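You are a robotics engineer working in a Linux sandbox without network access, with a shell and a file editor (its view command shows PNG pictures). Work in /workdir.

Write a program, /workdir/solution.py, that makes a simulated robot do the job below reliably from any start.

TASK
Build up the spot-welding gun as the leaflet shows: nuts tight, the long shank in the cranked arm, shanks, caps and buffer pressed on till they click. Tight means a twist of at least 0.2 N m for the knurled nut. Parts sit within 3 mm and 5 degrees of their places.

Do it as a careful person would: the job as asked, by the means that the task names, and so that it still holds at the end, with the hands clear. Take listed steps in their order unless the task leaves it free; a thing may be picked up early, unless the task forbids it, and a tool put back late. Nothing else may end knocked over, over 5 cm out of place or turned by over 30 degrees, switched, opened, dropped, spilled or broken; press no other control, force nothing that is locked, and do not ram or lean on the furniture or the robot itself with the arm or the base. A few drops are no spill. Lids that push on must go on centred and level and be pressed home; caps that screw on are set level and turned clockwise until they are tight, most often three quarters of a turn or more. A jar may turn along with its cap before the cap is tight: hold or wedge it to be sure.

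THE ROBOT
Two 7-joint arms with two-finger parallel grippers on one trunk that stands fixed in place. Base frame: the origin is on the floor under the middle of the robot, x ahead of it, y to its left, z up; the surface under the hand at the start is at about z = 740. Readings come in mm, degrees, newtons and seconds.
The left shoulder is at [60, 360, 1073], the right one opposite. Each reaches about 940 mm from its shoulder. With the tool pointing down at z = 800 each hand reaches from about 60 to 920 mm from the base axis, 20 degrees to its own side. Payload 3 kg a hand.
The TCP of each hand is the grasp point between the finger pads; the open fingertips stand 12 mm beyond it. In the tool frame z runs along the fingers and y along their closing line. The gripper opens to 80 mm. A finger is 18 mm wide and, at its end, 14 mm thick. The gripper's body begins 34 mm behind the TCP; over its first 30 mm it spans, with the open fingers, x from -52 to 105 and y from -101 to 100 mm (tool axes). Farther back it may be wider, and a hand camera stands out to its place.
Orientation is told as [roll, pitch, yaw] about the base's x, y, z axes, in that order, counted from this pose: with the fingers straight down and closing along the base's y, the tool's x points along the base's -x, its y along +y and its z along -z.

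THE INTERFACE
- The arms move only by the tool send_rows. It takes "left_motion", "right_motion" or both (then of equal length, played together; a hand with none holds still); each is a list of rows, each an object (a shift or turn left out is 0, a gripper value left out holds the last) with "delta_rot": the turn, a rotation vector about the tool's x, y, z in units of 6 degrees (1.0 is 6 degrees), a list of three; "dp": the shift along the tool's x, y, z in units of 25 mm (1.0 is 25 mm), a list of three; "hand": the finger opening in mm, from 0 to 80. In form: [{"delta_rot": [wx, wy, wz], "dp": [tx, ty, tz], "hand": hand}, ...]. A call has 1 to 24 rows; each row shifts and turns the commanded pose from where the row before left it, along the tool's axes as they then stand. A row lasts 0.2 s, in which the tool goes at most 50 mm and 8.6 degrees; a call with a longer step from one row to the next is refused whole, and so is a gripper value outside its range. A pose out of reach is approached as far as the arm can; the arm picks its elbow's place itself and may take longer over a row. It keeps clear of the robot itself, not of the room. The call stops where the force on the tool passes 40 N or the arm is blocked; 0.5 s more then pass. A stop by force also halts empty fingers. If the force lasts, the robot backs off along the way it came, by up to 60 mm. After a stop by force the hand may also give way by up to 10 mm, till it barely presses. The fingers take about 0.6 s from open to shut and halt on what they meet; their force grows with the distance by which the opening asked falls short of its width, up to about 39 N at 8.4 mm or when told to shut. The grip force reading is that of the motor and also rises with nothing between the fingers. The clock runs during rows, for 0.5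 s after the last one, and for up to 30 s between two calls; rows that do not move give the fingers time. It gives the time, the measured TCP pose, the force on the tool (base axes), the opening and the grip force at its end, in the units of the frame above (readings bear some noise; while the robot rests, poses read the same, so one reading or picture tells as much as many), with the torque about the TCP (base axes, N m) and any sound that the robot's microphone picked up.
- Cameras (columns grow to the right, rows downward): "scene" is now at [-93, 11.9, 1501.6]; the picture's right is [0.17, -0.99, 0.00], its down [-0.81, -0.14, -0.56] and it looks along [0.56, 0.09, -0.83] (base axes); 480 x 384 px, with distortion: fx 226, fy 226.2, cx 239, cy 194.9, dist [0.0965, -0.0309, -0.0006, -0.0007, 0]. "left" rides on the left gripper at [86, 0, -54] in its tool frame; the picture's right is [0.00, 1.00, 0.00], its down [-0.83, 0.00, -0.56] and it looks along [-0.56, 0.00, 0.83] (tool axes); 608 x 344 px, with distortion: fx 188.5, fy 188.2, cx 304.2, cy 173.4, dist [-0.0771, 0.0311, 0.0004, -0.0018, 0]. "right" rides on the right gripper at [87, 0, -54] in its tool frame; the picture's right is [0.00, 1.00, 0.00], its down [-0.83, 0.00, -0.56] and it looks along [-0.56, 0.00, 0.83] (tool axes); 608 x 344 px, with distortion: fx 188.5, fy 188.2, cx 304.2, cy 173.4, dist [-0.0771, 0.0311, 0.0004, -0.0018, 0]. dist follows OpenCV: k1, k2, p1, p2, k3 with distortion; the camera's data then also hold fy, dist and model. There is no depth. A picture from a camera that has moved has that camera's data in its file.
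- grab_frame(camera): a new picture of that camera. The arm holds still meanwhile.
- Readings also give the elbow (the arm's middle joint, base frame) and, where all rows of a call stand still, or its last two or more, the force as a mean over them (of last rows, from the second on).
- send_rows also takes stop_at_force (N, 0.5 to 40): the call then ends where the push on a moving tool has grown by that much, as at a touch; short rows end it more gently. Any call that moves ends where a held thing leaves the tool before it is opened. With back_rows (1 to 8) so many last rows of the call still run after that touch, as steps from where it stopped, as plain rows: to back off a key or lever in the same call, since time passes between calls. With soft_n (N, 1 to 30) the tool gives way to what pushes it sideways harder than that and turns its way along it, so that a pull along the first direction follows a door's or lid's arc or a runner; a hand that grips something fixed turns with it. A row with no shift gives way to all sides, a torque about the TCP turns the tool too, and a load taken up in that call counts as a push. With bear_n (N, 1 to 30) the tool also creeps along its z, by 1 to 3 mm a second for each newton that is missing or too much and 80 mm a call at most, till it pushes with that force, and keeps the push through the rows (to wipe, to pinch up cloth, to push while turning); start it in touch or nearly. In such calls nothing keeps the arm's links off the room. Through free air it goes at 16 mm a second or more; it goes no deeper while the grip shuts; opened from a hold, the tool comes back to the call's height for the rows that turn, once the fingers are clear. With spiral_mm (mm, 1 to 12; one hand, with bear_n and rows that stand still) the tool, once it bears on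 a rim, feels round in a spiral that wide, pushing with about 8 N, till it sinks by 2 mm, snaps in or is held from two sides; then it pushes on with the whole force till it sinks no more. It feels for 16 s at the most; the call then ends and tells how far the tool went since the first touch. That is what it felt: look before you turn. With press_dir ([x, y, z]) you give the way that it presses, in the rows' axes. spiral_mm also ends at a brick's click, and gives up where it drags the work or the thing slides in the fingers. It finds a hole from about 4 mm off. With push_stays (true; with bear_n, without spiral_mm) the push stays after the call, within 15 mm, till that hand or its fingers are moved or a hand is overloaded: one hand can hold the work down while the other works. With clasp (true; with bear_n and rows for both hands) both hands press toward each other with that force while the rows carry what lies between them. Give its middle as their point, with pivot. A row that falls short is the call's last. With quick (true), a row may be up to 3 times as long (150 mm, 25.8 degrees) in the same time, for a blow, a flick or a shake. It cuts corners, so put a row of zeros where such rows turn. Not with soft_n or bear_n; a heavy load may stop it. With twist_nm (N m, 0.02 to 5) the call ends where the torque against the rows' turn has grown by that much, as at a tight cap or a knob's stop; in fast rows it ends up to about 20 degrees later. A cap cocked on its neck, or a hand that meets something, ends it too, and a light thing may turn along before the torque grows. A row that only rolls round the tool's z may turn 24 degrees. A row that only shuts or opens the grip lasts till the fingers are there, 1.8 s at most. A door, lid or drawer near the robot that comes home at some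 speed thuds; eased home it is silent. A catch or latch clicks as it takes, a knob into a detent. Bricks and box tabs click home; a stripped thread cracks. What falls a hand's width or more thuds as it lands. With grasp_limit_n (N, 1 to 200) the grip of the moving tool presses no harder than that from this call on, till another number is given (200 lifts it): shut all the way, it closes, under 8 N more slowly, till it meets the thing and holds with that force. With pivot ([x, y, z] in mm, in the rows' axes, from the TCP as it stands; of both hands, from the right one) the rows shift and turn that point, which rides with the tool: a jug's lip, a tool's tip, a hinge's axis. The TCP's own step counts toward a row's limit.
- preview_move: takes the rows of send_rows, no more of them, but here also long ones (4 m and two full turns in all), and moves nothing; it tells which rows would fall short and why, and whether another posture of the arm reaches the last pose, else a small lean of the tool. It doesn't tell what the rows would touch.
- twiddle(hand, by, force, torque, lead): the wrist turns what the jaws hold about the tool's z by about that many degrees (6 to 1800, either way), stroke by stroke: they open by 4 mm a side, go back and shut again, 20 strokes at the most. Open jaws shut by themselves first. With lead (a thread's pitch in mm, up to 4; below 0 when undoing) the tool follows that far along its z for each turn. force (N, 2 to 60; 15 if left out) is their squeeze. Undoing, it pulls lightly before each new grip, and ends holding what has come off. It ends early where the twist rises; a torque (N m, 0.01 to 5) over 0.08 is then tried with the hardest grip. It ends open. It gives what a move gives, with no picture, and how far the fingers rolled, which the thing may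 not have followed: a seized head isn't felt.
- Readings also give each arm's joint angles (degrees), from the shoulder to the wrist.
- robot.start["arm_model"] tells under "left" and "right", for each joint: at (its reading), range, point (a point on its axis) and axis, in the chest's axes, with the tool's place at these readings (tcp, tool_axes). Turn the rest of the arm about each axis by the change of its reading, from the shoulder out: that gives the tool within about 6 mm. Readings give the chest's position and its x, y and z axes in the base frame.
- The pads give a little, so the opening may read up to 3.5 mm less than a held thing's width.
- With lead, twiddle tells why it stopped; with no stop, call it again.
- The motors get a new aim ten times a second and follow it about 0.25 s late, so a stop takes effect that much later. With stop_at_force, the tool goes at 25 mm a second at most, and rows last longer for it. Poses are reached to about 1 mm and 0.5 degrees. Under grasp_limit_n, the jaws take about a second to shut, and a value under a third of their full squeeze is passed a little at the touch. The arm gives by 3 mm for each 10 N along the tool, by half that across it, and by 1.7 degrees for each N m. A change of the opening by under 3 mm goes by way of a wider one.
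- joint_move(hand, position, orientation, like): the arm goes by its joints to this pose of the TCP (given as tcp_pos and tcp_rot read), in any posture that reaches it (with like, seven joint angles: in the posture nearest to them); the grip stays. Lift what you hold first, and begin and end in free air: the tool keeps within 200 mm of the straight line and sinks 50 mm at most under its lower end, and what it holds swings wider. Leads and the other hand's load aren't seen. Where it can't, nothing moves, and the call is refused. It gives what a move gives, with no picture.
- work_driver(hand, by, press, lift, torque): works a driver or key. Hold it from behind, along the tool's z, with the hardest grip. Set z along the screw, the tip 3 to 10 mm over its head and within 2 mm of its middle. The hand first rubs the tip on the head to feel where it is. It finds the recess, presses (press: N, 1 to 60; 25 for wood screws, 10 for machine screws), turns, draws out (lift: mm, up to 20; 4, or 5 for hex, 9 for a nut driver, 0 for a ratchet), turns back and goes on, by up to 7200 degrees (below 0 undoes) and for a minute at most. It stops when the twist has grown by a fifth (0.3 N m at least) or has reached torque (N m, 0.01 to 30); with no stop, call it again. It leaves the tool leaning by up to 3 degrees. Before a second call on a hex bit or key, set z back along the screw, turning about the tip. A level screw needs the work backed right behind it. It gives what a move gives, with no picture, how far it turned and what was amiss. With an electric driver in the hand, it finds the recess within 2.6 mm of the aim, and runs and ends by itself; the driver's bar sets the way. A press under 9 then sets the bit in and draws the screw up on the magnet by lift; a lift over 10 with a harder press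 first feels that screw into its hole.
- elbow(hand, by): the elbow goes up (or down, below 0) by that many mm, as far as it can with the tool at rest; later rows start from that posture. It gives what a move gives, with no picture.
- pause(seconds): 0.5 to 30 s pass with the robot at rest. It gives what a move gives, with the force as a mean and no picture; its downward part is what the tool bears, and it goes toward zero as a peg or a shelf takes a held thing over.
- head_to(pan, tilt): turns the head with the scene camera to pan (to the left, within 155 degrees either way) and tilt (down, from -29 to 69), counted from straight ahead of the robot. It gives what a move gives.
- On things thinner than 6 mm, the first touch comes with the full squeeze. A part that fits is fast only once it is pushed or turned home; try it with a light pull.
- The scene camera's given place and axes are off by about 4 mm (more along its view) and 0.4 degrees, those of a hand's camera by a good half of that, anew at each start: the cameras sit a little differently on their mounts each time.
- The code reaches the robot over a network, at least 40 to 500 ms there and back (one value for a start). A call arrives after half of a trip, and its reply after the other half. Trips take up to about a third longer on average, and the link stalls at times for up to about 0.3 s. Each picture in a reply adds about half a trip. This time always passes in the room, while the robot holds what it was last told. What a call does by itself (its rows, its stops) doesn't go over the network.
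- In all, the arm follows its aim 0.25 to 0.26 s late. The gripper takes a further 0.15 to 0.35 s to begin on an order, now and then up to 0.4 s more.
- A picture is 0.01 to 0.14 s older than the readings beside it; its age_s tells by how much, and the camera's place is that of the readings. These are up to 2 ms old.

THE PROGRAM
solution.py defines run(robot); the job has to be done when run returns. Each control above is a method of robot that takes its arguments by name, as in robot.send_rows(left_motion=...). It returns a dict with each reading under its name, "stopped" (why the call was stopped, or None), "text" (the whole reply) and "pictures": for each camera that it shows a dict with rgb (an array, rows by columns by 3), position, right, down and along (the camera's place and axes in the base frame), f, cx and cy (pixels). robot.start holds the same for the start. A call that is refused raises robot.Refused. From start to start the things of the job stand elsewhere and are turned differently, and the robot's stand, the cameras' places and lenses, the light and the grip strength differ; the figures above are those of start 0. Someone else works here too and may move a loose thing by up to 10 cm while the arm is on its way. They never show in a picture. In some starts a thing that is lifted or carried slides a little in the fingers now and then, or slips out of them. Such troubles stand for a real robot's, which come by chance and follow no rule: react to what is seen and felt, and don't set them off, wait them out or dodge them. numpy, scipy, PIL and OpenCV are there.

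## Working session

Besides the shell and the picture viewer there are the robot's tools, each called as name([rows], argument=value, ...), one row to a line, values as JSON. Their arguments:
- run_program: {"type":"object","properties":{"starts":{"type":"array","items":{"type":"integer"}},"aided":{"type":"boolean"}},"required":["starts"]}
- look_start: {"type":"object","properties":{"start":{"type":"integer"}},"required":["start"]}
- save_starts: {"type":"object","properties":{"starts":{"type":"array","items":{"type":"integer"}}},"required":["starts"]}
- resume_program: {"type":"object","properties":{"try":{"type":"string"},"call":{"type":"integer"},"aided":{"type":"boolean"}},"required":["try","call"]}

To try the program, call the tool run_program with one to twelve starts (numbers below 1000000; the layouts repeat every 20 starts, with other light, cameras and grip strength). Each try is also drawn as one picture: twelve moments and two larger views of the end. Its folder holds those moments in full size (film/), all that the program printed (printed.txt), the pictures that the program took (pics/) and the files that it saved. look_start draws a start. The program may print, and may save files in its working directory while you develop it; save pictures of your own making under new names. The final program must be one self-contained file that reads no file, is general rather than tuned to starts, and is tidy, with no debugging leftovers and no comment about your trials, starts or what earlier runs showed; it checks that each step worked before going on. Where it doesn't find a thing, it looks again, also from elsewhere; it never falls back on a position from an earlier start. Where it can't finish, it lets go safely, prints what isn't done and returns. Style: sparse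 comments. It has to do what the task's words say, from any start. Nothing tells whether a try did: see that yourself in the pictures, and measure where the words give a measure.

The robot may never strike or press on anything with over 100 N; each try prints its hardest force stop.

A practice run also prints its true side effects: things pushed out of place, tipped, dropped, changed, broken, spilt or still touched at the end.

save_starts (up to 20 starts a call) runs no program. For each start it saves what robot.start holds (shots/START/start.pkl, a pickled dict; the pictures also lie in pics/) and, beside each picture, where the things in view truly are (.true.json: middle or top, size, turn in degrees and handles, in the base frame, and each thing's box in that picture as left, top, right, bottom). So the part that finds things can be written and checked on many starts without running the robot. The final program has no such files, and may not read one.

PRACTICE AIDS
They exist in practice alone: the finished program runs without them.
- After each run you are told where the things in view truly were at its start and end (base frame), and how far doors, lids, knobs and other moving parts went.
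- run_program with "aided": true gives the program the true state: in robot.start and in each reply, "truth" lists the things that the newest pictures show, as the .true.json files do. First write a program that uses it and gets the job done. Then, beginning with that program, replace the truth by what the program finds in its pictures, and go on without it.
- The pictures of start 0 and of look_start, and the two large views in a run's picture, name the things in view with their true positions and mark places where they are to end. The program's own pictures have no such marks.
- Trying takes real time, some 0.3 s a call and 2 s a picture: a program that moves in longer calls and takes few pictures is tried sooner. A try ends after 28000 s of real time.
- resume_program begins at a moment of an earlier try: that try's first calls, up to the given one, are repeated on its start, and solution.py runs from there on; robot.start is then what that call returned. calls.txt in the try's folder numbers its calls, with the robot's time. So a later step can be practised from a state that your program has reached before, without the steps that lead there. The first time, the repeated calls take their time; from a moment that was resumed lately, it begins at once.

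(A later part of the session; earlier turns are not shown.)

```bash
cd /workdir && cat lg.py fake.py sub.py x7.py sp.py; ls runs; ls runs/013* | head -30
```

```text
"python lg.py RUNPREFIX [a] : trouble lines only;  python lg.py RUN STEP [v] : one step in full"
import sys,glob,re
fs=sorted(glob.glob(f'/workdir/runs/{sys.argv[1]}*/log.txt'))
for f in fs:
    L=open(f).read().split('\n'); step=None; shown=None; a=sys.argv[2:]
    if a and a[0][0].isdigit():
        ks=[int(x) for x in a[0].split(',')]
        for l in L:
            if l.startswith('STEP'): step=int(l.split()[1])
            if step in ks and (len(a)>1 or not l.startswith('    [')):
                l=re.sub(r"the force on the tool changed by as much as was asked[^\"]*","touch",l).replace("; the commanded pose is now the measured one","")
                print(re.sub(r"'stopped': .stopped in ","",l)[:330])
        continue
    print('==',f.split('/')[-2])
    tb=False
    for l in L:
        if l.startswith('STEP'): step=l
        tb=(tb or l.startswith('Traceback')) and not l.startswith('END')
        if tb: continue
        if l.startswith((' !','SURVEY','END')) or (l.startswith(' choose') and ' fit ' not in l) or (a and not l.startswith(('    [','STEP'))):
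            if step!=shown and not l.startswith('END'): print(step); shown=step
            print(l[:230])
    if any(l.startswith('Traceback') for l in L): print('\n'.join([l for l in L if l.strip()][-8:-1]))
    if not any(l.startswith('END') for l in L): print('... at',step)
"a crude stand-in for the robot, to try the program's logic offline: python fake.py START [fault=step ...]"
from dry import *
import os
COL={'bench':(61,70,80),'steel':(120,120,120),'white':(215,215,215),'silver':(165,165,165),'grey':(105,105,105),'black':(30,30,30),'copper':(149,100,74),'brass':(139,120,66),'red':(136,50,50),'green':(55,90,56),None:(45,45,45)}
BOR={'nut':[(0,0,4.9)],'washer':[(0,0,6.8)],'sleeve':[(0,0,6.6)],'large bush':[(0,0,6.4)],'small bush':[(0,0,4.5)],'side plate':[(-32,0,6.5),(32,0,6.5)],'cranked arm':[(0,0,9.6),(8,62,6.5)],'shunt':[(0,0,4.8),(-97.7,85.9,4.8)],'clamp plate':[(-22,0,3.8),(0,0,5),(22,0,3.8)],'straight arm':[(-22,0,3.8),(0,0,5),(22,0,3.8)]}
BOR={id(SHAPES[k]):v for k,v in BOR.items()}
class Fake:
    class Refused(Exception): pass
    def __init__(s,k,faults):
        s.b,_=bench_for(k); s.start=pickle.load(open(f'/workdir/shots/{k}/start.pkl','rb')); s.state={a:b for a,b in s.start.items() if a!='pictures'}
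        s.T={a.name:a.pose for a in fake_arms(k)}; s.held={}; s.faults=faults; s.turned=0; s.k=0; s.rays={}; s.cam={}; s.rng=np.random.default_rng(k)
        for n in s.T:
            v=View(s.start['pictures'][n]); s.cam[n]=inv(s.T[n])@v.T
    def seat(s): return s.b.seat(STEPS[s.k])
    def over(s,P):
        if s.k>19: return None
        l=(inv(s.seat())@P)[:3,3]
        if STEPS[s.k].name in TWO_WAY|ROUND or 1: return l[2] if norm(l[:2])<3 and -9<l[2]<STEPS[s.k].slide+1 else None
    def drop(s,p,d=(0,0,0)):
        t=angle_between(p.pose[:3,2],Z); r=min(RESTS.get(p.name,(0,)),key=lambda r:abs(r-t))
        if p.name in ROUND: p.pose=shift(p.centre*(1,1,0)+(0,0,740)+d)@standing(p.name,(r,heading(p.pose[:3,2])+90))
        else: p.pose=on_bench(p.shape,at(*(p.pose[:3,3]+d),heading(p.pose[:3,0])))
    def fault(s,n):
        if s.faults.get(n)==s.k: s.faults.pop(n); print('FAULT',n); return True
    def send_rows(s,left_motion=None,right_motion=None,**o):
        h='left' if left_motion else 'right'; rows=left_motion or right_motion; stop=heard=None; assert 0<len(rows)<25
        for r in rows:
            d,w=25*np.array(r['dp']),6*np.array(r['delta_rot'])
            if norm(d)>50 or norm(w)>(24 if norm(w[:2])<1e-3 and norm(d)<1e-3 else 8.6): raise s.Refused(f'row {d} {w}')
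        if 'spiral_mm' in o: rows=[{'dp':np.array(o['press_dir']),'delta_rot':[0,0,0]}]*2
        for r in rows:
            d,w=25*np.array(r['dp']),6*np.array(r['delta_rot']); A=s.T[h]; B=A@shift(d)@turn(w); n=int(norm(d))+1; s.state['clock']+=0.2
            for i in range(n):
                T=between(A,B,(i+1)/n); p,H=s.held.get(h,(None,None))
                if p and norm(d)+norm(w)>0.01:
                    z,z0=s.over(T@H),s.over(p.pose); st=STEPS[min(s.k,19)]
                    if z is not None and z0 is not None and z<z0-0.01 and 'twist_nm' not in o and z<(THREAD-s.turned/288 if st.fixing=='screw' else 3 if st.fixing=='click' and 'bear_n' not in o else 0):
                        stop='touch'; heard='snap' if st.fixing=='click' and 'bear_n' in o else None; break
                    if apply(T@H,p.shape.points)[:,2].min()<min(739.8,p.floor-0.01): stop='touch'; break
                    if 'twist_nm' in o:
                        if s.turned>2150+(25 if o['twist_nm']>.2 else 0): stop='twist'; s.turned+=1000*(o['twist_nm']>.2); break
                        s.turned+=w[2]/n
                    p.pose=T@H
                    if T[2,3]>800 and norm(p.centre[:2]-apply(s.b.gun,(0,-20,0))[:2])>210 and norm(d[:2])>5:
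                        if s.fault('drop'): s.drop(p,(-15,10,0)); del s.held[h]; s.state[h+'_finger_gap']=0; stop='left'; s.T[h]=T; break
                    if T[2,3]>800 and norm(d[:2])>5 and s.fault('slide'): s.held[h]=p,shift(0,0,4)@H
                elif not p and s.state[h+'_finger_gap']<5:
                    tip=apply(T,(0,5,12)); q=[q for q in s.b.loose() if q.shape.distance(apply(inv(q.pose),[tip-(0,0,1.5 if 'bear_n' in o else 0)]))[0]<0]
                    if q and 'bear_n' in o: q[0].pose=shift((T-s.T[h])[:3,3])@q[0].pose
                    elif q and T[2,3]<s.T[h][2,3]: stop='touch'; break
                s.T[h]=T
            if stop: break
            if 'hand' in r:
                g=r['hand']; p,H=s.held.get(h,(None,None)); T=s.T[h]
                if p and g>s.state[h+'_finger_gap']+1:
                    del s.held[h]; z=s.over(p.pose); st=STEPS[s.k]
                    if z is None: s.drop(p)
                    elif st.fixing=='screw' and s.turned<3000: p.pose=s.seat()@shift(0,0,THREAD-s.turned/288)
                    else:
                        p.pose=s.seat(); p.step=st; s.k+=1; s.turned=0
                        if s.fault('move'):
                            for q in s.b.loose(STEPS[s.k].name)[:1]: q.pose=shift(-75,-30,0)@q.pose; q.pose=on_bench(q.shape,q.pose,748) if q.floor>742 else q.pose
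                if h not in s.held:
                    s.state[h+'_finger_gap']=g
                    for q in s.b.loose():
                        for pt,_,wd,_,_ in HOLDS[q.name]:
                            l=apply(inv(T)@q.pose,pt)
                            if h not in s.held and g<wd and abs(l[0])<4 and abs(l[1])<4 and -2<l[2]<13:
                                q.pose=shift(-l[1]*T[:3,1]*(1,1,0))@q.pose; s.held[h]=q,inv(T)@q.pose; s.state[h+'_finger_gap']=wd-0.8
        T=s.T[h]; s.state['clock']=round(s.state['clock']+0.8,1); s.state[h+'_tcp_pos']=T[:3,3].round(1).tolist()
        s.state[h+'_tcp_rot']=Rotation.from_matrix(T[:3,:3]@DOWN[:3,:3].T).as_euler('xyz',True).round(2).tolist()
        if stop: s.T[h]=shift(s.state[h+'_tcp_pos']); s.T[h][:3,:3]=Rotation.from_euler('xyz',s.state[h+'_tcp_rot'],degrees=True).as_matrix()@DOWN[:3,:3]
        return {**s.state,'stopped':stop,'heard':heard}
    def elbow(s,**k): return {**s.state,'stopped':None}
    def grab_frame(s,camera):
        pic=dict(s.start['pictures'][camera]); v=View(pic); things=s.b.things()
        if camera!='scene':
            v.T=s.T[camera]@s.cam[camera]; things=things+[(hand_shape(round(s.state[camera+'_finger_gap'])+1),s.T[camera])]
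            pic.update(position=v.T[:3,3].tolist(),right=v.T[:3,0],down=v.T[:3,1],along=v.T[:3,2])
        if camera not in s.rays: s.rays[camera]=lens_rays(tuple(2*v.size),tuple(2*v.f),tuple(2*v.c+0.5),tuple(v.dist))
        rays=s.rays[camera]; W=rays@v.T[:3,:3].T; depth=(740-v.eye[2])/np.minimum(W[:,2],-.01); P=v.eye+W*depth[:,None]
        lo,hi=s.b.outline.points.min(0),s.b.outline.points.max(0); img=np.where(((P>lo)&(P<hi)).all(1)[:,None],np.array(COL['bench'],'f4'),np.float32(50))
        for shape,T in things:
            S=inv(T)@v.T; c=apply(inv(S),shape.centre); near=np.flatnonzero(rays@c>np.sqrt(max(c@c-shape.radius**2,0))-1e3*(norm(c)<shape.radius)); R=rays[near]@S[:3,:3].T
            for so in shape.solids:
                e=so.entry(S[:3,3],R); k=np.flatnonzero(e<depth[near]); Q=S[:3,3]+R[k]*e[k,None]
                N=so.planes[(so.planes[:,:3]@Q.T+so.planes[:,3:]).argmax(0),:3]; sh=0.75+0.25*(N@T[:3,:3].T@(0.3,0.4,1))
                for x,y,r in BOR.get(id(shape),[]): sh[(norm(Q[:,:2]-(x,y))<r)&(abs(N[:,2])>.9)]*=0.5
                depth[near[k]]=e[k]; img[near[k]]=sh[:,None]*COL['white' if shape is LEAFLET else so.paint]
        pic['rgb']=img.reshape(v.size[1],v.size[0],3).astype(np.uint8)
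        return {'pictures':{camera:pic}}
if __name__=='__main__':
    k=int(sys.argv[1]); r=Fake(k,{a.split('=')[0]:int(a.split('=')[1]) for a in sys.argv[2:]}); d=f'runs/f{k}'; os.system(f'rm -rf {d}'); os.makedirs(d); os.chdir(d)
    ns={}; exec(compile(''.join(open(f).read() for f in sorted(glob.glob('/workdir/src/[a-y]_*.py'))+['/workdir/hook.py']),'/workdir/solution.py','exec'),ns); ns['run'](r); print('fitted',r.k)
def sub(f,a,b):
    f='/workdir/'+f; t=open(f).read(); assert t.count(a)==1,(f,a,t.count(a)); open(f,'w').write(t.replace(a,b))
def between(f,a,z,b):
    f='/workdir/'+f; t=open(f).read(); assert t.count(a)==1,(f,a,t.count(a)); i=t.index(a); j=t.index(z,i+1) if z else len(t); open(f,'w').write(t[:i]+b+t[j:])

def xl(*a): log('X',*a)
def hyst(st):
    arm=st.arms[0]; G=tool_pose((560,100,930),-30); st.travel(arm,G,30); base=arm.pose[:3,3].copy()
    for nm,ax in (('x',X),('y',Y),('z',Z)):
        out=[]
        for s in [1]*10+[-1]*10+[1,-1,1,-1]:
            arm.send([shift(0.4*s*ax)@arm.aim]); out.append('%s/%s'%(r1(arm.pose[:3,3]-base-(arm.aim-G)[:3,3]),r1(rotvec(arm.pose@inv(G)))))
        xl('hyst',nm,' '.join(out))
    for k in range(4):
        out=[]; arm.nudge((0,0,15)); arm.nudge((3*(k>1),3*(k>1),0)); arm.nudge((-3*(k>1),-3*(k>1),0))
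        for j in range(5): arm.nudge((0,0,-3),step=2); out.append(r1(arm.pose[:3,3]-base-(arm.aim-G)[:3,3]))
        xl('descent',' '.join(out))
def probe(st,step,limit=None,side=False,null=True,tests=True):
    b=st.bench
    for _ in range(4):
        cost,action=choose(b,st.arms,b.loose(step.name),b.seat(step))
        if action[0]!='fit': xl('no direct',action[0]); return
        if take(st,action[1]): break
    arm=action[1].arm; part=arm.load.part
    if limit: arm.send([arm.aim]*2,grasp_limit_n=limit)
    pose,_=bring(st,arm,step)
    if pose is None: xl('bring failed'); set_down(st,arm,b.seat(step)); return
    axis=pose[:3,2]; u=unit(np.cross(axis,Z)) if abs(axis[2])<.5 else X; w=np.cross(axis,u); B=np.array([u,w,axis]); held=arm.load.held
    arm.send([arm.aim]*3); F0=arm.force.copy(); M0=np.array(arm.reply[arm.name+'_moment']); arm.sounds=''
    def st8(tag):
        e=B@(arm.pose@held-pose)[:3,3]; F=B@(arm.force-F0); M=B@(arm.reply[arm.name+'_moment']-M0)
        xl(step.name,tag,'pos',r1(e),'cmd',r1(B@(arm.aim@held-pose)[:3,3]),'F',r1(F),'M',np.round(M*100).astype(int).tolist(),'gap',arm.gap,arm.reply.get('heard') or '',(arm.reply['stopped'] or '')[-90:-50]); return e,F
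    def go(d):
        arm.send([shift(d)@arm.aim]*3); 
    e,F=st8('start'); xl('gf',arm.reply[arm.name+'_gripper_force'],'pitch',r1(angle_between(arm.pose[:3,2],-Z)))
    def press(tag,top):
        e,F=st8(tag); arm.sounds=''; after=0
        for k in range(45):
            lat=(0.08*F[:2]*(norm(F[:2])>1.2) if norm(F[:2])>1.2 else -0.4*e[:2]*(e[2]>step.slide)) if null else 0*F[:2]
            go(B.T@np.r_[lat,-(2 if e[2]>step.slide+3 else 1.5 if e[2]>5 and F[2]<2 else 0.7)]); e,F=st8(tag)
            after+='snap' in arm.sounds
            if F[2]>top or after>2 or e[2]<-8: break
        return e,F
    def relax():
        e,F=st8('relax')
        for k in range(5):
            if norm(F)<1.5: break
            go(B.T@(0.12*F)); e,F=st8('relax')
        return e,F
    press('push',28); relax()
    if tests and 'snap' in arm.sounds:
        arm.sounds=''
        for k in range(14):
            go(0.6*(w if side else axis)); e,F=st8('side' if side else 'pull')
            if 'pop' in arm.sounds or norm(F)>22: break
        popped='pop' in arm.sounds; relax()
        if popped: press('again',28); relax()
    arm.sounds=''; let_go(arm); xl('released',arm.sounds)
    if limit: arm.send([arm.aim],grasp_limit_n=200)
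    ok=inspect(st,arm,part,step,pose); xl('inspect',ok)
    part.step,part.pose=step,b.seat(step)
    return ok
def _run(robot):
    st=Station(robot); st.survey(); v=int(round(abs(robot.start['left_tcp_pos'][0]*10)))%4
    g=st.bench.gun[:3,3]; xl('variant',v,'gun',r1(g))
    for s in STEPS[:3]: build(st,s)
    if probe(st,STEPS[16],side=v%2==1,limit=12 if v>1 else None):
        probe(st,STEPS[18],side=v%2==1,limit=12 if v>1 else None)
    probe(st,STEPS[3],side=v%2==1)
    hyst(st)
    for a in st.arms: st.park(a)
"raw calls of the insertions of a step: python sp.py RUN STEP"
import sys,glob,re
for spec in sys.argv[1:]:
    run,k=spec.split(':'); f=glob.glob(f'/workdir/runs/{run}*/log.txt')[0]; step=None; buf=[]; print('--',spec)
    for l in open(f).read().split('\n'):
        if l.startswith('STEP'): step=l.split()[1]
        if step!=k: continue
        if l.startswith('  check_hold'): buf=[]
        buf.append(l)
        if l.startswith(('  push',' !push')):
            i=[j for j,b in enumerate(buf) if 'stop_at_force' in b]; i=max(0,len(buf)-int(__import__('os').environ.get('N',8)))
            for b in buf[i:]:
                b=re.sub(r"the force on the tool changed by as much as was asked[^\"]*","touch",b).replace("; the commanded pose is now the measured one","")
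                b=re.sub(r"'stopped': .stopped in row \d+ \(\w+ hand\): ","",b); b=re.sub(r" gf [\d.]+ q\[[^]]*\]| t[\d.]+","",b); b=b.replace("'stop_at_force'","saf").replace("it sank and bears again or is held from two sides","sank")
                print(b.strip()[:300])
002_start5
003_start0
004_start0
005_start0
006_start0
007_start0
008_start0
009_start0
009_start2
009_start5
009_start7
010_start1
010_start10
010_start11
010_start3
010_start4
010_start6
010_start8
010_start9
011_start0
011_start1
011_start4
011_start6
012_start12
012_start13
012_start14
012_start15
012_start16
012_start17
012_start18
012_start19
013_start10
013_start12
013_start14
013_start15
013_start17
013_start19
013_start5
013_start9
f0
f2
runs/013_start10:
calls.txt
film
film.png
items.pkl
log.txt
p001.pkl
p002.pkl
p003.pkl
p004.pkl
p005.pkl
p006.pkl
p007.pkl
p008.pkl
p009.pkl
p010.pkl
p011.pkl
p012.pkl
p013.pkl
p014.pkl
p015.pkl
p016.pkl
p017.pkl
p018.pkl
p019.pkl
p020.pkl
p021.pkl
p022.pkl
p023.pkl
p024.pkl
```

View /workdir/start0/pics/000_scene.png

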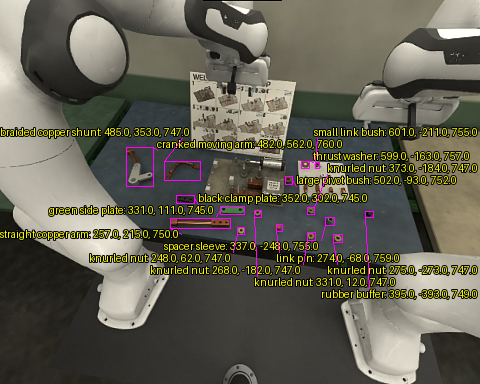

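```bash
cd /workdir && python lg.py 012 | cut -c1-170 | grep -v "^ !review\|^ !search" | head -230
```

```text
== 012_start12
SURVEY gun [596.2 138.3 740.1] missing [] cpu 49
STEP 0 straight arm t82.2 pic20
 !hold False [0.0 0.0 0.0] [0.0 0.0 0.0]  <T[-3.6 -7.9 -21.3] t44 y10>
 !bring failed gap 16.9
 !set_down
STEP 3 buffer t450.4 pic39
 !take failed
STEP 8 small bush t719.8 pic63
 !push failed calls 6 at [3.4 3.0 4.2] drop 3 pecks 1 spirals 1  pitch 10
 !push failed calls 6 at [8.0 2.2 5.0] drop 3 pecks 1 spirals 2  pitch 10
 !set_down
 !push failed calls 8 at [6.1 -0.8 9.8] drop 3 pecks 1 spirals 3  pitch 0
 !push failed calls 8 at [-4.7 -6.7 10.0] drop 3 pecks 1 spirals 3  pitch 0
 !set_down
 !push failed calls 6 at [5.6 -1.4 4.6] drop 3 pecks 1 spirals 2  pitch 1
 !push failed calls 7 at [9.0 -3.0 5.7] drop 3 pecks 1 spirals 3  pitch 0
 !set_down
STEP 9 pin t1201.9 pic88
 !seen [92, 93, 94] h8.9 q0.46  <T[-1.5 -3.4 11.9] t26>
 !hold True [-0.0 -0.0 -1.9] [0.1 0.5 -0.0]  <T[-2.8 -2.0 2.6] t19>
 !push failed calls 7 at [5.4 2.2 5.7] drop 1 pecks 1 spirals 3  pitch 1
 !push failed calls 10 at [-5.5 6.2 3.6] drop 1 pecks 1 spirals 1  pitch 1
 !set_down
 choose 27.0 relay L0/0 y-21 pin [397.8 124.4 748.3] t85 <T[2.2 2.6 -1.3] t78> 6s
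 !set_down
 choose 27.1 relay L0/0 y5 pin [399.7 123.0 748.2] t85 <T[-0.7 3.0 -1.2] t79> 6s
 !set_down
 choose 27.0 relay L0/0 y-22 pin [396.8 125.4 748.3] t85 <T[2.2 2.6 -1.3] t79> 5s
 !set_down
 choose 18.7 relay R9/0 y-213 pin [399.7 125.9 748.2] t85 <T[0.3 0.1 -1.2] t79> 5s
 !travel failed right [410.2 118.9 802.3] [405.8 125.5 798.8] None
 !take failed
 choose 18.7 relay R9/0 y-213 pin [399.7 125.9 748.2] t85 <T[0.3 0.1 -1.2] t79> 6s
 !set_down
 !push failed calls 7 at [3.6 0.8 5.9] drop 1 pecks 1 spirals 3  pitch 55
 !push failed calls 9 at [-6.6 -2.8 -0.8] drop 1 pecks 1 spirals 3  pitch 57
 !set_down
 !push failed calls 6 at [-2.5 8.3 3.5] drop 1 pecks 1 spirals 2  pitch 1
 !hold True [2.4 0.1 -1.0] [-0.1 9.2 0.0]  <T[2.7 1.3 1.0] t15>
 !push failed calls 9 at [-0.8 4.7 2.1] drop 1 pecks 1 spirals 3  pitch 9
 !set_down
 choose 27.0 relay L0/0 y-33 pin [384.7 135.5 748.2] t85 <T[1.3 -0.5 -1.2] t78> 6s
 !set_down
END calls 926 pics 145 sim 1932.8 real 3066 cpu 209 MB 308
== 012_start13
SURVEY gun [646.5 88.2 739.8] missing [] cpu 50
STEP 1 clamp plate t195.8 pic24
 choose 10.4 drag [-90.0 0.0] 5s
 choose 10.5 drag [-90.0 0.0] 5s
 choose 11.1 drag [-90.0 0.0] 5s
 choose 11.2 drag [-90.0 0.0] 5s
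 choose 11.2 drag [-90.0 0.0] 5s
 choose 12.4 drag [-90.0 0.0] 5s
STEP 9 pin t936.0 pic81
 !hold True [-1.4 -0.1 0.5] [-0.1 -3.8 0.0]  <T[-2.7 0.6 -0.2] t1>
STEP 10 side plate t986.5 pic85
 choose 7.5 drag [-60.0 0.0] 7s
STEP 12 nut t1217.0 pic98
 !bring failed gap 25.0
 !set_down
 !travel failed right [449.3 25.2 777.6] [558.5 40.7 858.0] stopped in row 4 (right hand): the held thing left the tool; the commanded pose is now the measured one
 !travel failed right [646.2 24.5 866.9] [656.1 21.7 864.7] None
 !bring failed gap 24.2
 !set_down
 !travel failed right [449.8 25.4 779.0] [652.0 23.3 864.0] stopped in row 2 (right hand): the force on the tool passed its limit at 49 N (the readings are from after the
 !travel failed right [645.5 24.0 865.8] [632.0 25.5 869.4] stopped in row 2 (right hand): the force on the tool passed its limit at 48 N (the readings are from after the
 !bring failed gap 24.0
 !set_down
 !travel failed right [449.0 24.7 778.0] [564.1 32.5 863.3] stopped in row 4 (right hand): the held thing left the tool; the commanded pose is now the measured one
 choose inf None None 7s
END calls 821 pics 155 sim 1568.4 real 2259 cpu 213 MB 411
== 012_start14
SURVEY gun [496.2 189.2 740.5] missing [] cpu 49
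STEP 2 nut t260.6 pic28
 !hold True [-1.4 0.4 -0.2] [-0.0 0.0 -0.0]  <T[0.3 -1.0 -1.3] t0>
STEP 6 cranked arm t553.2 pic45
 !take failed
STEP 14 nut t1130.6 pic83
 !hold True [-1.2 0.2 -0.2] [-0.0 0.0 0.0]  <T[-1.2 2.8 0.0] t0>
 !seen [89, 90, 91] h1.0 q0.76  <T[-0.2 0.8 -0.0] t0>
STEP 15 nut t1295.7 pic91
 !travel failed left [331.2 207.5 801.2] [330.4 206.6 1034.1] None
 !take failed
 !travel failed left [331.2 207.5 801.2] [330.5 205.9 1033.7] None
 !take failed
 !travel failed left [331.2 207.5 801.2] [330.3 206.1 1034.0] None
 !take failed
 !travel failed left [331.2 207.5 801.2] [329.4 205.8 1034.7] None
 !take failed
 !travel failed left [331.2 207.5 801.2] [329.6 205.2 1035.1] None
 !take failed
 !travel failed left [331.2 207.5 801.2] [330.0 205.7 1034.1] None
 !take failed
 !travel failed left [331.2 207.5 801.2] [329.7 206.7 1034.8] None
 !take failed
 !travel failed left [331.2 207.5 801.2] [330.6 206.1 1033.9] None
 !take failed
 !travel failed left [331.2 207.5 801.2] [328.5 205.6 1035.0] None
 !take failed
 !travel failed left [331.2 207.5 801.2] [329.0 206.6 1034.7] None
 !take failed
END calls 843 pics 91 sim 1381.2 real 1939 cpu 114 MB 360
== 012_start15
SURVEY gun [546.4 40.2 739.8] missing [] cpu 49
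STEP 0 straight arm t85.1 pic20
 !hold True [-1.0 -0.1 3.3] [-0.0 -0.8 0.1]  <T[-0.2 1.0 3.0] t3 y0>
 !push failed calls 33 at [-1.2 -0.4 23.6] drop 0 pecks 9 spirals 3  pitch 17
STEP 3 buffer t558.0 pic44
 !push failed calls 5 at [-1.5 1.7 -14.6] drop 0 pecks 1 spirals 1 snap pitch 1
 !hold False [0.0 0.0 0.0] [0.0 0.0 0.0]  <T[-2.5 -1.3 14.8] t1>
 !bring failed gap 17.6
 !set_down
STEP 5 sleeve t728.6 pic59
 !travel failed right [331.2 -348.7 809.7] [330.3 -348.1 1031.1] None
 !take failed
 !travel failed right [331.2 -348.7 809.7] [330.3 -348.1 1031.1] None
 !take failed
 !travel failed right [331.2 -348.7 809.7] [330.3 -348.2 1031.1] None
 !take failed
 !travel failed right [331.2 -348.7 809.7] [330.3 -348.2 1031.1] None
 !take failed
 !travel failed right [331.2 -348.7 809.7] [330.3 -348.2 1031.1] None
 !take failed
 !travel failed right [331.2 -348.7 809.7] [330.3 -348.2 1031.1] None
 !take failed
 !travel failed right [331.2 -348.7 809.7] [330.3 -348.1 1031.1] None
 !take failed
 !travel failed right [331.2 -348.7 809.7] [330.3 -348.2 1031.1] None
 !take failed
 !travel failed right [331.2 -348.7 809.7] [330.3 -348.1 1031.0] None
 !take failed
 !travel failed right [331.2 -348.7 809.7] [330.3 -348.2 1031.1] None
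 !take failed
END calls 423 pics 59 sim 795.4 real 1180 cpu 90 MB 317
== 012_start16
SURVEY gun [595.4 88.8 741.0] missing [] cpu 50
STEP 0 straight arm t81.3 pic20
 !travel failed right [495.1 159.4 859.9] [492.2 159.2 861.5] stopped in row 5 (right hand): the held thing left the tool; the commanded pose is now the measured one
 !bring failed gap 0.2
STEP 4 washer t504.9 pic42
 !travel failed right [595.1 88.7 862.2] [593.6 88.0 862.8] stopped in row 9 (right hand): the held thing left the tool; the commanded pose is now the measured one
 !bring failed gap 0.0
 choose inf None None 1s
END calls 300 pics 47 sim 540.8 real 854 cpu 70 MB 364
== 012_start17
SURVEY gun [545.6 140.1 739.3] missing [] cpu 49
STEP 6 cranked arm t617.0 pic45
 !hold False [0.0 0.0 0.0] [0.0 0.0 0.0]  <T[-7.9 -9.9 -38.7] t44 y11>
 !bring failed gap 33.4
 !set_down
STEP 10 side plate t882.9 pic67
 !take failed
STEP 18 cap t1800.4 pic109
 !seen [113, 114, 115] h-0.9 q0.07 
STEP 19 cap t1930.7 pic127
 choose 20.5 drag [-46.0 38.5] 1s
 choose inf None None 1s
END calls 1036 pics 136 sim 1981.4 real 2770 cpu 131 MB 330
== 012_start18
SURVEY gun [596.5 140.1 739.7] missing [] cpu 51
STEP 3 buffer t449.9 pic33
 choose 23.4 relay R0/0 y-1 buffer [668.6 -201.0 748.8] t89 10s
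 !set_down
 choose 12.4 relay R38/0 y29 buffer [402.5 -150.9 748.9] t89 <T[-0.5 -0.1 0.1] t87> 8s
 !set_down
STEP 6 cranked arm t743.0 pic55
 !hold False [0.0 0.0 0.0] [0.0 0.0 0.0]  <T[-3.5 -4.8 -32.6] t34 y5>
 !bring failed gap 33.4
 !set_down
 !hold True [-0.5 0.1 5.7] [-0.4 6.0 -0.2]  <T[-0.1 0.9 -1.8] t7 y-0>
STEP 7 large bush t848.3 pic66
 !hold True [-1.0 0.2 1.2] [-0.2 -3.0 -0.0]  <T[-1.7 -0.4 1.2] t3>
STEP 9 pin t953.1 pic74
 !seen [78, 79, 80] h1.8 q0.80  <T[-0.3 0.1 2.3] t0>
STEP 10 side plate t1021.0 pic80
 choose 7.1 drag [-52.0 30.0] 6s
STEP 12 nut t1280.3 pic93
 !travel failed left [595.2 76.5 865.6] [559.0 -36.9 849.4] stopped in row 10 (left hand): the held thing left the tool; the commanded pose is now the measured one
 !bring failed gap 0.0
STEP 13 shunt t1505.1 pic108
 !take failed
 !hold True [1.0 0.3 -1.8] [0.1 -12.7 -0.2]  <T[-0.3 2.2 -5.5] t3 y6>
 !bring failed gap 15.4
 !set_down
 !travel failed left [547.5 181.9 853.9] [267.9 88.4 839.7] None
 !bring failed gap 13.8
 !set_down
 !travel failed left [362.1 181.3 777.5] [311.7 269.3 761.3] None
 !travel failed right [186.3 319.8 870.5] [222.5 298.9 874.1] None
 !travel failed right [177.3 189.5 870.5] [208.9 169.1 873.2] None
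 !travel failed right [295.2 146.1 870.5] [324.3 123.1 872.0] None
 !travel failed right [750.5 -98.4 890.3] [771.3 -136.0 894.1] None
 !travel failed right [726.9 -310.0 899.6] [742.2 -347.7 904.7] None
 !travel failed right [516.9 -339.8 899.6] [531.2 -371.3 905.1] None
 !travel failed right [550.9 -184.5 862.4] [569.1 -217.9 867.2] None
 !travel failed right [366.9 -278.8 893.9] [382.9 -305.5 900.0] None
 !travel failed right [369.8 -116.8 890.3] [390.0 -143.2 894.1] None
 !travel failed right [409.4 43.8 890.3] [434.4 15.7 893.8] None
 !travel failed right [549.1 75.5 878.8] [575.5 43.1 882.9] None
 !travel failed right [594.0 -28.1 906.7] [617.1 -61.5 912.0] None
 !travel failed right [573.1 -160.1 878.8] [593.3 -193.0 882.7] None
 !travel failed right [746.2 -95.4 890.3] [766.8 -133.5 896.5] None
 !travel failed right [726.3 -309.2 899.6] [741.5 -347.9 904.8] None
 !travel failed right [516.3 -338.9 899.6] [530.1 -371.6 904.8] None
 !travel failed right [536.2 -174.1 862.4] [555.2 -206.5 868.5] None
 !travel failed right [333.3 -209.2 877.7] [349.9 -235.1 882.7] None
 !travel failed right [364.8 -115.3 890.3] [386.2 -142.1 894.9] None
 !travel failed right [404.2 44.3 890.3] [429.4 15.7 895.2] None
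 !travel failed right [538.6 99.8 878.8] [565.6 67.2 882.4] None
 !travel failed right [584.5 -38.0 906.7] [605.9 -71.0 911.9] None
 !travel failed right [611.2 -177.5 878.8] [629.1 -212.5 884.9] None
 !travel failed right [583.1 -168.7 843.8] [601.2 -203.0 850.4] None
 !travel failed right [559.3 -153.6 843.8] [578.0 -187.3 849.6] None
 !travel failed right [574.7 -195.5 843.8] [591.6 -229.1 848.9] None
END calls 900 pics 141 sim 1874.5 real 2371 cpu 191 MB 363
  File "solution.py", line 2006, in g
    if after: after(o,c,*a,**k)
              ~~~~~^^^^^^^^^^^^
  File "solution.py", line 2027, in <lambda>
    wrap_(Station,'review',lambda st,*a:list(st.bench.parts),lambda o,c,st,views,*a:log(' !review',len(views),'last p%d'%views[-1].number,'forgot',[pd(p) for p in c if p 
                                                                                                                         ~~~~~^^^^
IndexError: list index out of range
== 012_start19
SURVEY gun [646.8 89.7 740.2] missing [] cpu 49
STEP 1 clamp plate t192.5 pic24
 !take failed
 !hold True [3.7 -0.1 3.6] [-0.2 16.6 0.1]  <T[-0.9 38.7 -18.9] t114 y1>
 !bring failed gap 23.9
 !set_down
```

```bash
cd /workdir && ls runs/012_start17 | grep -v "^p[0-9]"; python lg.py 012_start17 17,18 v | sed -E "s/ gf [0-9.]+ q\[[^]]*\]//; s/ t[0-9.]+ / /" | cut -c1-250 | grep -v "^ *\[[0-9]*\] pic" | head -75
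```

```text
calls.txt
film
film.png
items.pkl
log.txt
pics
printed.txt
scene3.pkl
solution.py
survey.pkl
STEP 17 long shank pic105
 choose 1.2 fit L0/0 y1 long shank [467.0 -155.9 755.5] 0s
    [920] l 3  [468.3 314.9 873.8] r[0.0 -1.7 0.5] F[-0.5 0.4 -1.4] M[0.0 0.0 -0.01] gap 22.6 
    [921] l 19  [460.1 -156.4 809.6] r[0.1 -0.2 1.1] F[-0.3 -0.6 -0.4] M[0.03 0.0 0.03] gap 29.3 
  approach p106 q0.76 off [0.9 -0.3 -0.0] 0.4 
    [923] l 7 {'stop_at_force': 6} [460.0 -157.8 782.5] r[0.1 -0.3 1.1] F[0.3 -0.5 0.5] M[0.0 0.02 0.01] gap 29.3 
    [924] l 1  [460.0 -157.8 781.5] r[0.1 -0.3 1.6] F[-0.4 -0.5 -0.5] M[0.03 0.01 0.01] gap 29.3 
    [925] l 1  [460.8 -157.6 781.6] r[0.0 0.2 1.5] F[0.2 0.0 0.8] M[0.0 -0.05 -0.01] gap 29.3 
    [926] l 7 {'stop_at_force': 6} [460.3 -157.1 763.9] r[0.0 0.2 1.6] F[0.1 -0.3 -0.5] M[0.02 0.0 -0.05] gap 29.3 
    [927] l 2  [460.2 -157.4 762.9] r[0.0 0.2 1.6] F[0.4 -0.7 0.2] M[-0.01 0.0 -0.02] gap 15.1 
  take p107 q0.77 off [1.8 -0.6 0.1] -0.0 
  take gap 15.1/16.0
    [929] l 5  [461.3 -157.8 875.3] r[0.0 0.2 1.6] F[-0.3 0.7 -0.8] M[0.0 0.04 0.04] gap 15.1 
    [930] l 19  [529.9 313.8 805.7] r[0.1 0.0 -0.8] F[0.0 0.1 -1.1] M[0.01 0.03 0.0] gap 15.1 
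  register p108 [0.3 -0.2 -0.4] host [-0.4 0.7 35.0] -1.9
  check_hold p108 q0.70 off [-0.0 -0.0 0.1] -0.4 
    [932] l 1  [532.0 313.0 803.5] r[0.1 0.0 -1.8] F[-0.4 0.2 -0.8] M[-0.02 0.02 0.0] gap 15.1 
    [933] l 6 {'stop_at_force': 5} [532.7 313.1 792.2] r[0.1 0.0 -1.7] F[0.6 -0.5 -1.3] M[-0.01 -0.02 0.02] gap 15.1 
    [934] l 4 {'stop_at_force': 5} [536.8 312.9 791.5] r[0.1 0.1 -1.7] F[0.2 0.5 -0.9] M[0.02 0.0 0.05] gap 15.1 
    [935] l 4 {'stop_at_force': 5} [539.1 312.9 791.9] r[-0.3 -0.1 -1.7] F[-0.7 0.0 -0.4] M[0.01 0.01 0.01] gap 15.1 
    [936] l 4 {'stop_at_force': 5} [542.9 313.7 792.1] r[-0.3 -0.1 -1.7] F[0.0 -0.3 0.0] M[-0.01 -0.05 0.03] gap 15.1 
    [937] l 4 {'stop_at_force': 5} [547.6 314.4 791.9] r[0.1 0.0 -1.7] F[0.3 -0.7 -1.2] M[0.01 -0.01 -0.01] gap 15.1 
    [938] l 4 {'stop_at_force': 5} [552.1 313.7 792.0] r[0.2 0.2 -1.3] F[0.2 2.9 -2.4] M[0.0 0.04 0.06] gap 15.1 
    [939] l 3 {'stop_at_force': 5} [556.0 314.0 791.8] r[0.2 0.1 -1.4] F[-0.8 2.1 0.2] M[0.0 -0.02 0.02] gap 15.1 
    [940] l 3 {'stop_at_force': 5} [557.2 314.3 792.0] r[0.1 0.1 -1.6] F[2.4 2.0 -0.3] M[0.0 0.05 0.07] gap 15.1 {row 3 (left hand): touch" 'heard': 'snap'}
  push calls 7 at [-1.5 0.3 -0.1] drop 0 pecks 1 spirals 0 snap pitch 0
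    [941] l 2  [557.2 313.5 792.0] r[0.1 0.1 -1.5] F[0.1 -0.4 0.4] M[0.01 -0.02 0.03] gap 23.0 
    [942] l 3  [557.7 313.4 828.4] r[0.1 0.0 -1.5] F[-0.4 -0.1 1.1] M[-0.02 -0.03 -0.01] gap 23.0 
  seen [109] h0.6 q0.76 
STEP 18 cap pic109
 choose 1.4 fit L0/0 y1 cap [466.0 -206.1 755.6] 0s
    [944] l 3  [555.8 313.1 873.7] r[0.1 0.1 -1.5] F[0.1 0.0 -0.1] M[0.01 0.0 -0.04] gap 23.0 
    [945] l 20  [463.9 -207.2 810.0] r[-0.2 -0.4 1.6] F[-0.4 0.7 -0.3] M[-0.02 0.01 0.0] gap 29.9 
  approach p110 q0.56 off [0.8 -0.1 -0.0] 1.5 
    [947] l 7 {'stop_at_force': 6} [465.4 -208.5 783.1] r[-0.2 -0.4 1.6] F[0.3 0.4 -0.9] M[0.02 -0.01 -0.02] gap 29.9 
    [948] l 1  [465.5 -208.5 784.0] r[-0.2 -0.4 2.9] F[0.1 0.1 1.2] M[0.0 0.0 0.02] gap 29.9 
    [949] l 1  [466.4 -207.2 782.5] r[-0.3 0.1 2.8] F[-0.7 0.5 0.5] M[-0.03 0.0 0.01] gap 29.9 
    [950] l 8 {'stop_at_force': 6} [465.7 -207.0 764.1] r[-0.3 0.1 2.8] F[-0.4 -0.7 0.8] M[-0.02 -0.04 0.03] gap 29.9 
    [951] l 2  [465.8 -207.0 764.0] r[-0.3 0.1 2.8] F[0.1 0.2 0.4] M[0.02 0.0 0.0] gap 15.1 
  take p111 q0.66 off [1.7 -0.7 0.1] -1.1 
  take gap 15.1/16.0
    [953] l 5  [464.5 -208.7 877.6] r[-0.3 0.1 2.9] F[0.4 -0.1 -1.5] M[0.0 0.01 0.0] gap 15.1 
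    [954] l 20  [498.6 312.6 806.4] r[0.0 -0.4 0.9] F[-1.3 0.0 0.3] M[0.01 0.0 0.0] gap 15.1 
  register p112 [-0.1 -0.0 0.1] host [-7.2 -100.1 35.0] 0.5
  check_hold p112 q0.59 off [0.3 -0.1 0.1] 0.4 
    [956] l 1  [495.5 314.2 803.3] r[0.0 -0.4 0.9] F[-0.6 0.4 0.1] M[0.02 0.0 0.02] gap 15.1 
    [957] l 6 {'stop_at_force': 5} [496.2 313.5 791.1] r[0.0 -0.3 0.9] F[-0.2 -0.5 -0.8] M[-0.02 0.0 -0.01] gap 15.1 
    [958] l 1  [497.4 314.2 792.2] r[0.0 -0.4 0.9] F[0.2 -0.6 -0.3] M[0.03 0.02 -0.01] gap 15.1 
    [959] l 3 {'stop_at_force': 5} [492.9 314.2 791.7] r[-0.1 0.1 1.5] F[-0.4 0.2 -0.1] M[0.0 -0.02 0.0] gap 15.1 
    [960] l 4 {'stop_at_force': 5} [489.5 315.8 792.4] r[-0.1 0.1 1.0] F[0.0 -0.7 -0.4] M[0.01 0.01 -0.01] gap 15.1 
    [961] l 4 {'stop_at_force': 5} [485.2 314.9 793.1] r[-0.1 0.1 0.9] F[-0.4 0.3 -0.1] M[0.02 -0.03 -0.02] gap 15.1 
    [962] l 4 {'stop_at_force': 5} [484.1 314.9 792.9] r[-0.1 0.1 1.0] F[-0.5 3.1 0.3] M[0.03 -0.02 -0.04] gap 15.1 {row 4 (left hand): touch"}
    [963] l 3 {'bear_n': 25 'spiral_mm': 3} [478.7 315.8 793.5] r[-1.1 -2.5 1.5] F[2.7 -0.2 0.9] M[0.01 -0.02 -0.02] gap 15.0 {row 3 (left hand): it sank and bears again or is held from two sides' 'the left tool went since the first touch': '[-2.9 0.
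    [964] l 10 {'stop_at_force': 32} [477.6 316.0 793.9] r[-1.2 -3.7 1.8] F[32.5 -0.8 -9.6] M[-0.03 -0.25 0.08] gap 15.0 {'heard': 'snap'}
  push calls 6 at [-1.2 -2.1 1.1] drop 0 pecks 1 spirals 1 snap pitch 4
    [965] l 2  [478.3 316.0 794.2] r[-1.2 -3.9 2.0] F[-0.3 1.3 -0.2] M[-0.03 0.04 0.02] gap 22.8 {'heard': 'pop'}
    [966] l 3  [467.3 314.2 828.6] r[-1.0 -2.5 1.5] F[0.3 -0.1 -0.1] M[0.01 0.02 0.0] gap 22.8 
  seen [113] h-0.0 q0.06 
    [968] l 8  [503.2 343.6 851.5] r[0.1 0.0 53.8] F[0.7 -0.2 -0.8] M[0.01 0.01 0.03] gap 79.6 
    [970] l 17  [496.7 278.7 852.4] r[-0.3 0.3 -66.1] F[-0.7 -0.8 -0.9] M[-0.01 -0.02 0.01] gap 79.6 
 !seen [113, 114, 115] h-0.9 q0.07 
 !search cap [481.3 314.8 775.0]
    [972] l 9  [504.4 310.6 880.6] r[0.1 -0.1 -6.0] F[-0.1 -0.6 -0.9] M[-0.01 -0.01 -0.01] gap 79.6 
    [974] l 11  [489.8 337.0 879.7] r[0.1 -0.2 69.0] F[0.6 0.1 -1.7] M[0.0 0.01 0.0] gap 79.6 
    [976] l 20  [484.8 291.1 880.5] r[0.0 0.2 -80.9] F[1.0 0.4 -0.2] M[0.0 0.02 -0.03] gap 79.6 
 !review 3 last p118 forgot [] found [] missing ['cap']
    [978] l 4  [594.3 296.2 896.1] r[-0.1 0.1 -76.9] F[0.2 0.3 0.0] M[0.02 0.05 0.01] gap 79.6 
    [980] l 8  [528.5 411.3 898.7] r[0.0 -0.2 -28.5] F[0.7 0.2 0.1] M[0.01 -0.03 0.01] gap 79.6 
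    [982] l 6  [438.3 380.5 891.5] r[-0.1 15.1 3.4] F[-0.4 0.8 0.5] M[0.0 0.06 0.02] gap 79.6 
    [984] l 4  [437.8 264.8 888.7] r[0.2 15.0 17.9] F[-0.2 -0.5 -0.3] M[0.02 -0.02 0.0] gap 79.6 
    [986] l 6  [523.6 223.3 899.5] r[0.3 0.0 53.9] F[0.7 -0.6 0.1] M[0.02 0.04 -0.04] gap 79.6 
 !review 8 last p123 forgot [] found ['cap [480.6 325.5 747.8] t89'] missing []
 choose 2.3 fit L9/0 y-178 cap [465.0 -253.2 755.6] 0s
    [988] l 24  [518.0 -144.7 827.4] r[-0.1 7.8 -128.4] F[0.3 -0.8 -0.3] M[-0.01 0.02 0.01] gap 30.2 
    [989] l 8  [464.6 -254.7 809.6] r[0.0 10.1 -178.6] F[-0.7 0.1 -0.5] M[0.01 0.0 0.02] gap 30.2 
```

```bash
cd /workdir && grep "^X" runs/013_start12/log.txt | grep -v "hyst\|descent" | cut -c1-130 | awk 'NR<=45'; free -m
```

```text
X variant 2 gun [596.2 138.3 740.2]
X short shank start pos [0.5 -0.0 23.8] cmd [0.3 0.9 26.1] F [0.0 0.0 0.0] M [0, 0, 0] gap 14.9  
X gf 14.9 pitch 0.2
X short shank push pos [0.5 -0.0 23.8] cmd [0.3 0.9 26.1] F [0.0 0.0 0.0] M [0, 0, 0] gap 14.9  
X short shank push pos [-0.2 0.2 21.9] cmd [0.1 0.9 24.1] F [-0.3 -0.0 -0.6] M [-6, 1, 4] gap 14.9  
X short shank push pos [-0.0 0.5 20.4] cmd [0.2 0.8 22.1] F [-1.3 -0.0 -0.6] M [-1, 4, 0] gap 14.9  
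X short shank push pos [0.1 -0.4 18.4] cmd [0.1 0.8 20.1] F [-0.5 -0.1 -0.4] M [2, 3, 2] gap 14.9  
X short shank push pos [0.3 -0.2 16.1] cmd [0.1 1.0 18.1] F [-0.6 -0.2 -0.1] M [-3, 6, 2] gap 14.9  
X short shank push pos [-0.0 -0.1 14.5] cmd [-0.1 1.1 16.6] F [-1.0 -0.3 -0.5] M [-1, 6, 2] gap 14.9  
X short shank push pos [-0.5 -0.8 12.7] cmd [-0.1 1.1 15.1] F [-1.3 0.6 -0.3] M [-3, 5, 1] gap 14.9  
X short shank push pos [-0.7 -0.2 10.9] cmd [-0.2 1.1 13.6] F [-1.9 -0.2 -0.2] M [-3, 6, 4] gap 14.9  
X short shank push pos [-0.7 -0.4 10.0] cmd [-0.3 1.1 12.1] F [-1.0 -0.4 -0.1] M [-1, 8, 4] gap 14.9  
X short shank push pos [-0.9 -0.4 8.9] cmd [-0.3 1.1 10.6] F [-1.0 -0.3 -0.3] M [-2, 7, 5] gap 14.9  
X short shank push pos [-0.9 -0.2 7.0] cmd [-0.3 1.1 9.1] F [-1.8 -1.0 -0.5] M [0, 12, 3] gap 14.9  
X short shank push pos [-0.9 -0.4 5.5] cmd [-0.5 1.1 7.6] F [-1.1 -0.4 0.4] M [-3, 4, 1] gap 14.9  
X short shank push pos [-0.9 -0.3 3.9] cmd [-0.5 1.1 6.1] F [-0.6 -0.1 -0.7] M [-3, 8, 2] gap 14.9  
X short shank push pos [-0.9 -0.5 3.0] cmd [-0.5 1.1 5.4] F [-1.5 -0.2 -1.1] M [-3, 5, 4] gap 14.9  
X short shank push pos [-1.0 -0.6 1.9] cmd [-0.6 1.0 4.7] F [-1.9 -0.8 -1.5] M [-2, 5, 4] gap 14.9  
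X short shank push pos [-1.1 -1.0 1.8] cmd [-0.7 1.0 4.0] F [-1.8 1.3 -0.6] M [4, 6, 3] gap 14.9  
X short shank push pos [-1.1 -0.7 1.0] cmd [-0.9 1.1 3.3] F [-1.0 0.4 -0.3] M [2, 9, 5] gap 14.9  
X short shank push pos [-1.1 -0.7 1.0] cmd [-0.9 1.1 2.6] F [-1.2 0.2 -0.5] M [-1, 4, 4] gap 14.9  
X short shank push pos [-1.1 -0.7 0.7] cmd [-1.0 1.1 1.9] F [-1.4 0.4 2.9] M [2, 5, 3] gap 14.9  
X short shank push pos [-1.4 -0.8 -0.2] cmd [-1.1 1.1 1.2] F [-1.6 0.3 1.2] M [6, 6, -3] gap 14.9 snap 
X short shank push pos [-1.4 -0.8 -0.2] cmd [-1.2 1.1 0.5] F [-1.3 0.6 2.8] M [1, 0, 2] gap 14.9  
X short shank push pos [-1.4 -0.8 -0.2] cmd [-1.3 1.2 -0.2] F [-1.2 0.3 3.5] M [6, 3, 2] gap 14.9  
X short shank relax pos [-1.4 -0.8 -0.2] cmd [-1.3 1.2 -0.2] F [-1.2 0.3 3.5] M [6, 3, 2] gap 14.9  
X short shank relax pos [-1.4 -0.8 -0.2] cmd [-1.5 1.2 0.2] F [-0.4 0.1 3.4] M [0, 4, 1] gap 14.9  
X short shank relax pos [-1.4 -0.8 -0.2] cmd [-1.5 1.2 0.6] F [-2.0 0.3 2.4] M [4, 0, 2] gap 14.9  
X short shank relax pos [-1.4 -0.8 -0.2] cmd [-1.7 1.3 0.9] F [-2.3 0.9 2.9] M [5, 2, -3] gap 14.9  
X short shank relax pos [-1.4 -0.8 -0.2] cmd [-2.0 1.4 1.2] F [0.4 -0.7 -0.0] M [4, -1, 2] gap 14.9  
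X short shank pull pos [-1.4 -0.9 -0.2] cmd [-2.0 1.4 1.8] F [2.1 -1.1 -2.6] M [0, -3, 2] gap 14.9  
X short shank pull pos [-1.4 -0.9 -0.2] cmd [-2.0 1.4 2.4] F [1.8 -1.4 -2.2] M [-5, -3, 3] gap 14.9  
X short shank pull pos [-1.4 -0.9 -0.2] cmd [-2.0 1.4 3.0] F [2.4 -1.2 -3.7] M [-1, 1, -2] gap 14.9  
X short shank pull pos [-1.4 -0.9 -0.1] cmd [-2.0 1.4 3.6] F [0.3 -1.9 -5.5] M [-5, 6, 0] gap 14.9  
X short shank pull pos [-1.4 -0.9 -0.1] cmd [-2.0 1.4 4.2] F [-0.8 -1.5 -6.2] M [-7, 1, 0] gap 14.9  
X short shank pull pos [-1.4 -0.8 0.1] cmd [-2.0 1.4 4.8] F [-0.0 -2.3 -7.8] M [-11, 3, -4] gap 14.9  
X short shank pull pos [-1.4 -0.8 0.1] cmd [-2.0 1.4 5.4] F [0.5 -3.0 -7.9] M [-14, 0, 2] gap 14.9  
X short shank pull pos [-1.4 -0.8 0.1] cmd [-2.0 1.4 6.0] F [0.4 -3.5 -7.2] M [-10, 0, 0] gap 14.9  
X short shank pull pos [-1.6 -0.3 0.9] cmd [-2.0 1.4 6.6] F [0.1 -2.7 -7.8] M [-10, -2, 1] gap 14.9  
X short shank pull pos [-1.6 -0.3 0.9] cmd [-2.0 1.4 7.2] F [0.1 -2.5 -7.2] M [-14, -1, -3] gap 14.9  
X short shank pull pos [-1.3 -0.1 2.4] cmd [-2.0 1.4 7.8] F [0.4 -2.5 -6.9] M [-11, 4, 2] gap 14.9  
X short shank pull pos [-1.3 -0.1 2.4] cmd [-2.0 1.4 8.4] F [-0.2 -2.5 -7.2] M [-11, 2, 2] gap 14.9  
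X short shank pull pos [-1.2 0.1 3.1] cmd [-2.0 1.4 9.0] F [0.2 -0.7 -7.1] M [-10, 0, -2] gap 14.9  
X short shank pull pos [-1.3 -0.0 4.0] cmd [-2.0 1.4 9.6] F [1.8 -1.4 -7.6] M [-12, 3, -1] gap 14.9  
X short shank relax pos [-1.3 -0.0 4.0] cmd [-2.0 1.4 9.6] F [1.8 -1.4 -7.6] M [-12, 3, -1] gap 14.9  
               total        used        free      shared  buff/cache   available
Mem:            3987         266        3814          13          59        3720
Swap:              0           0           0
```

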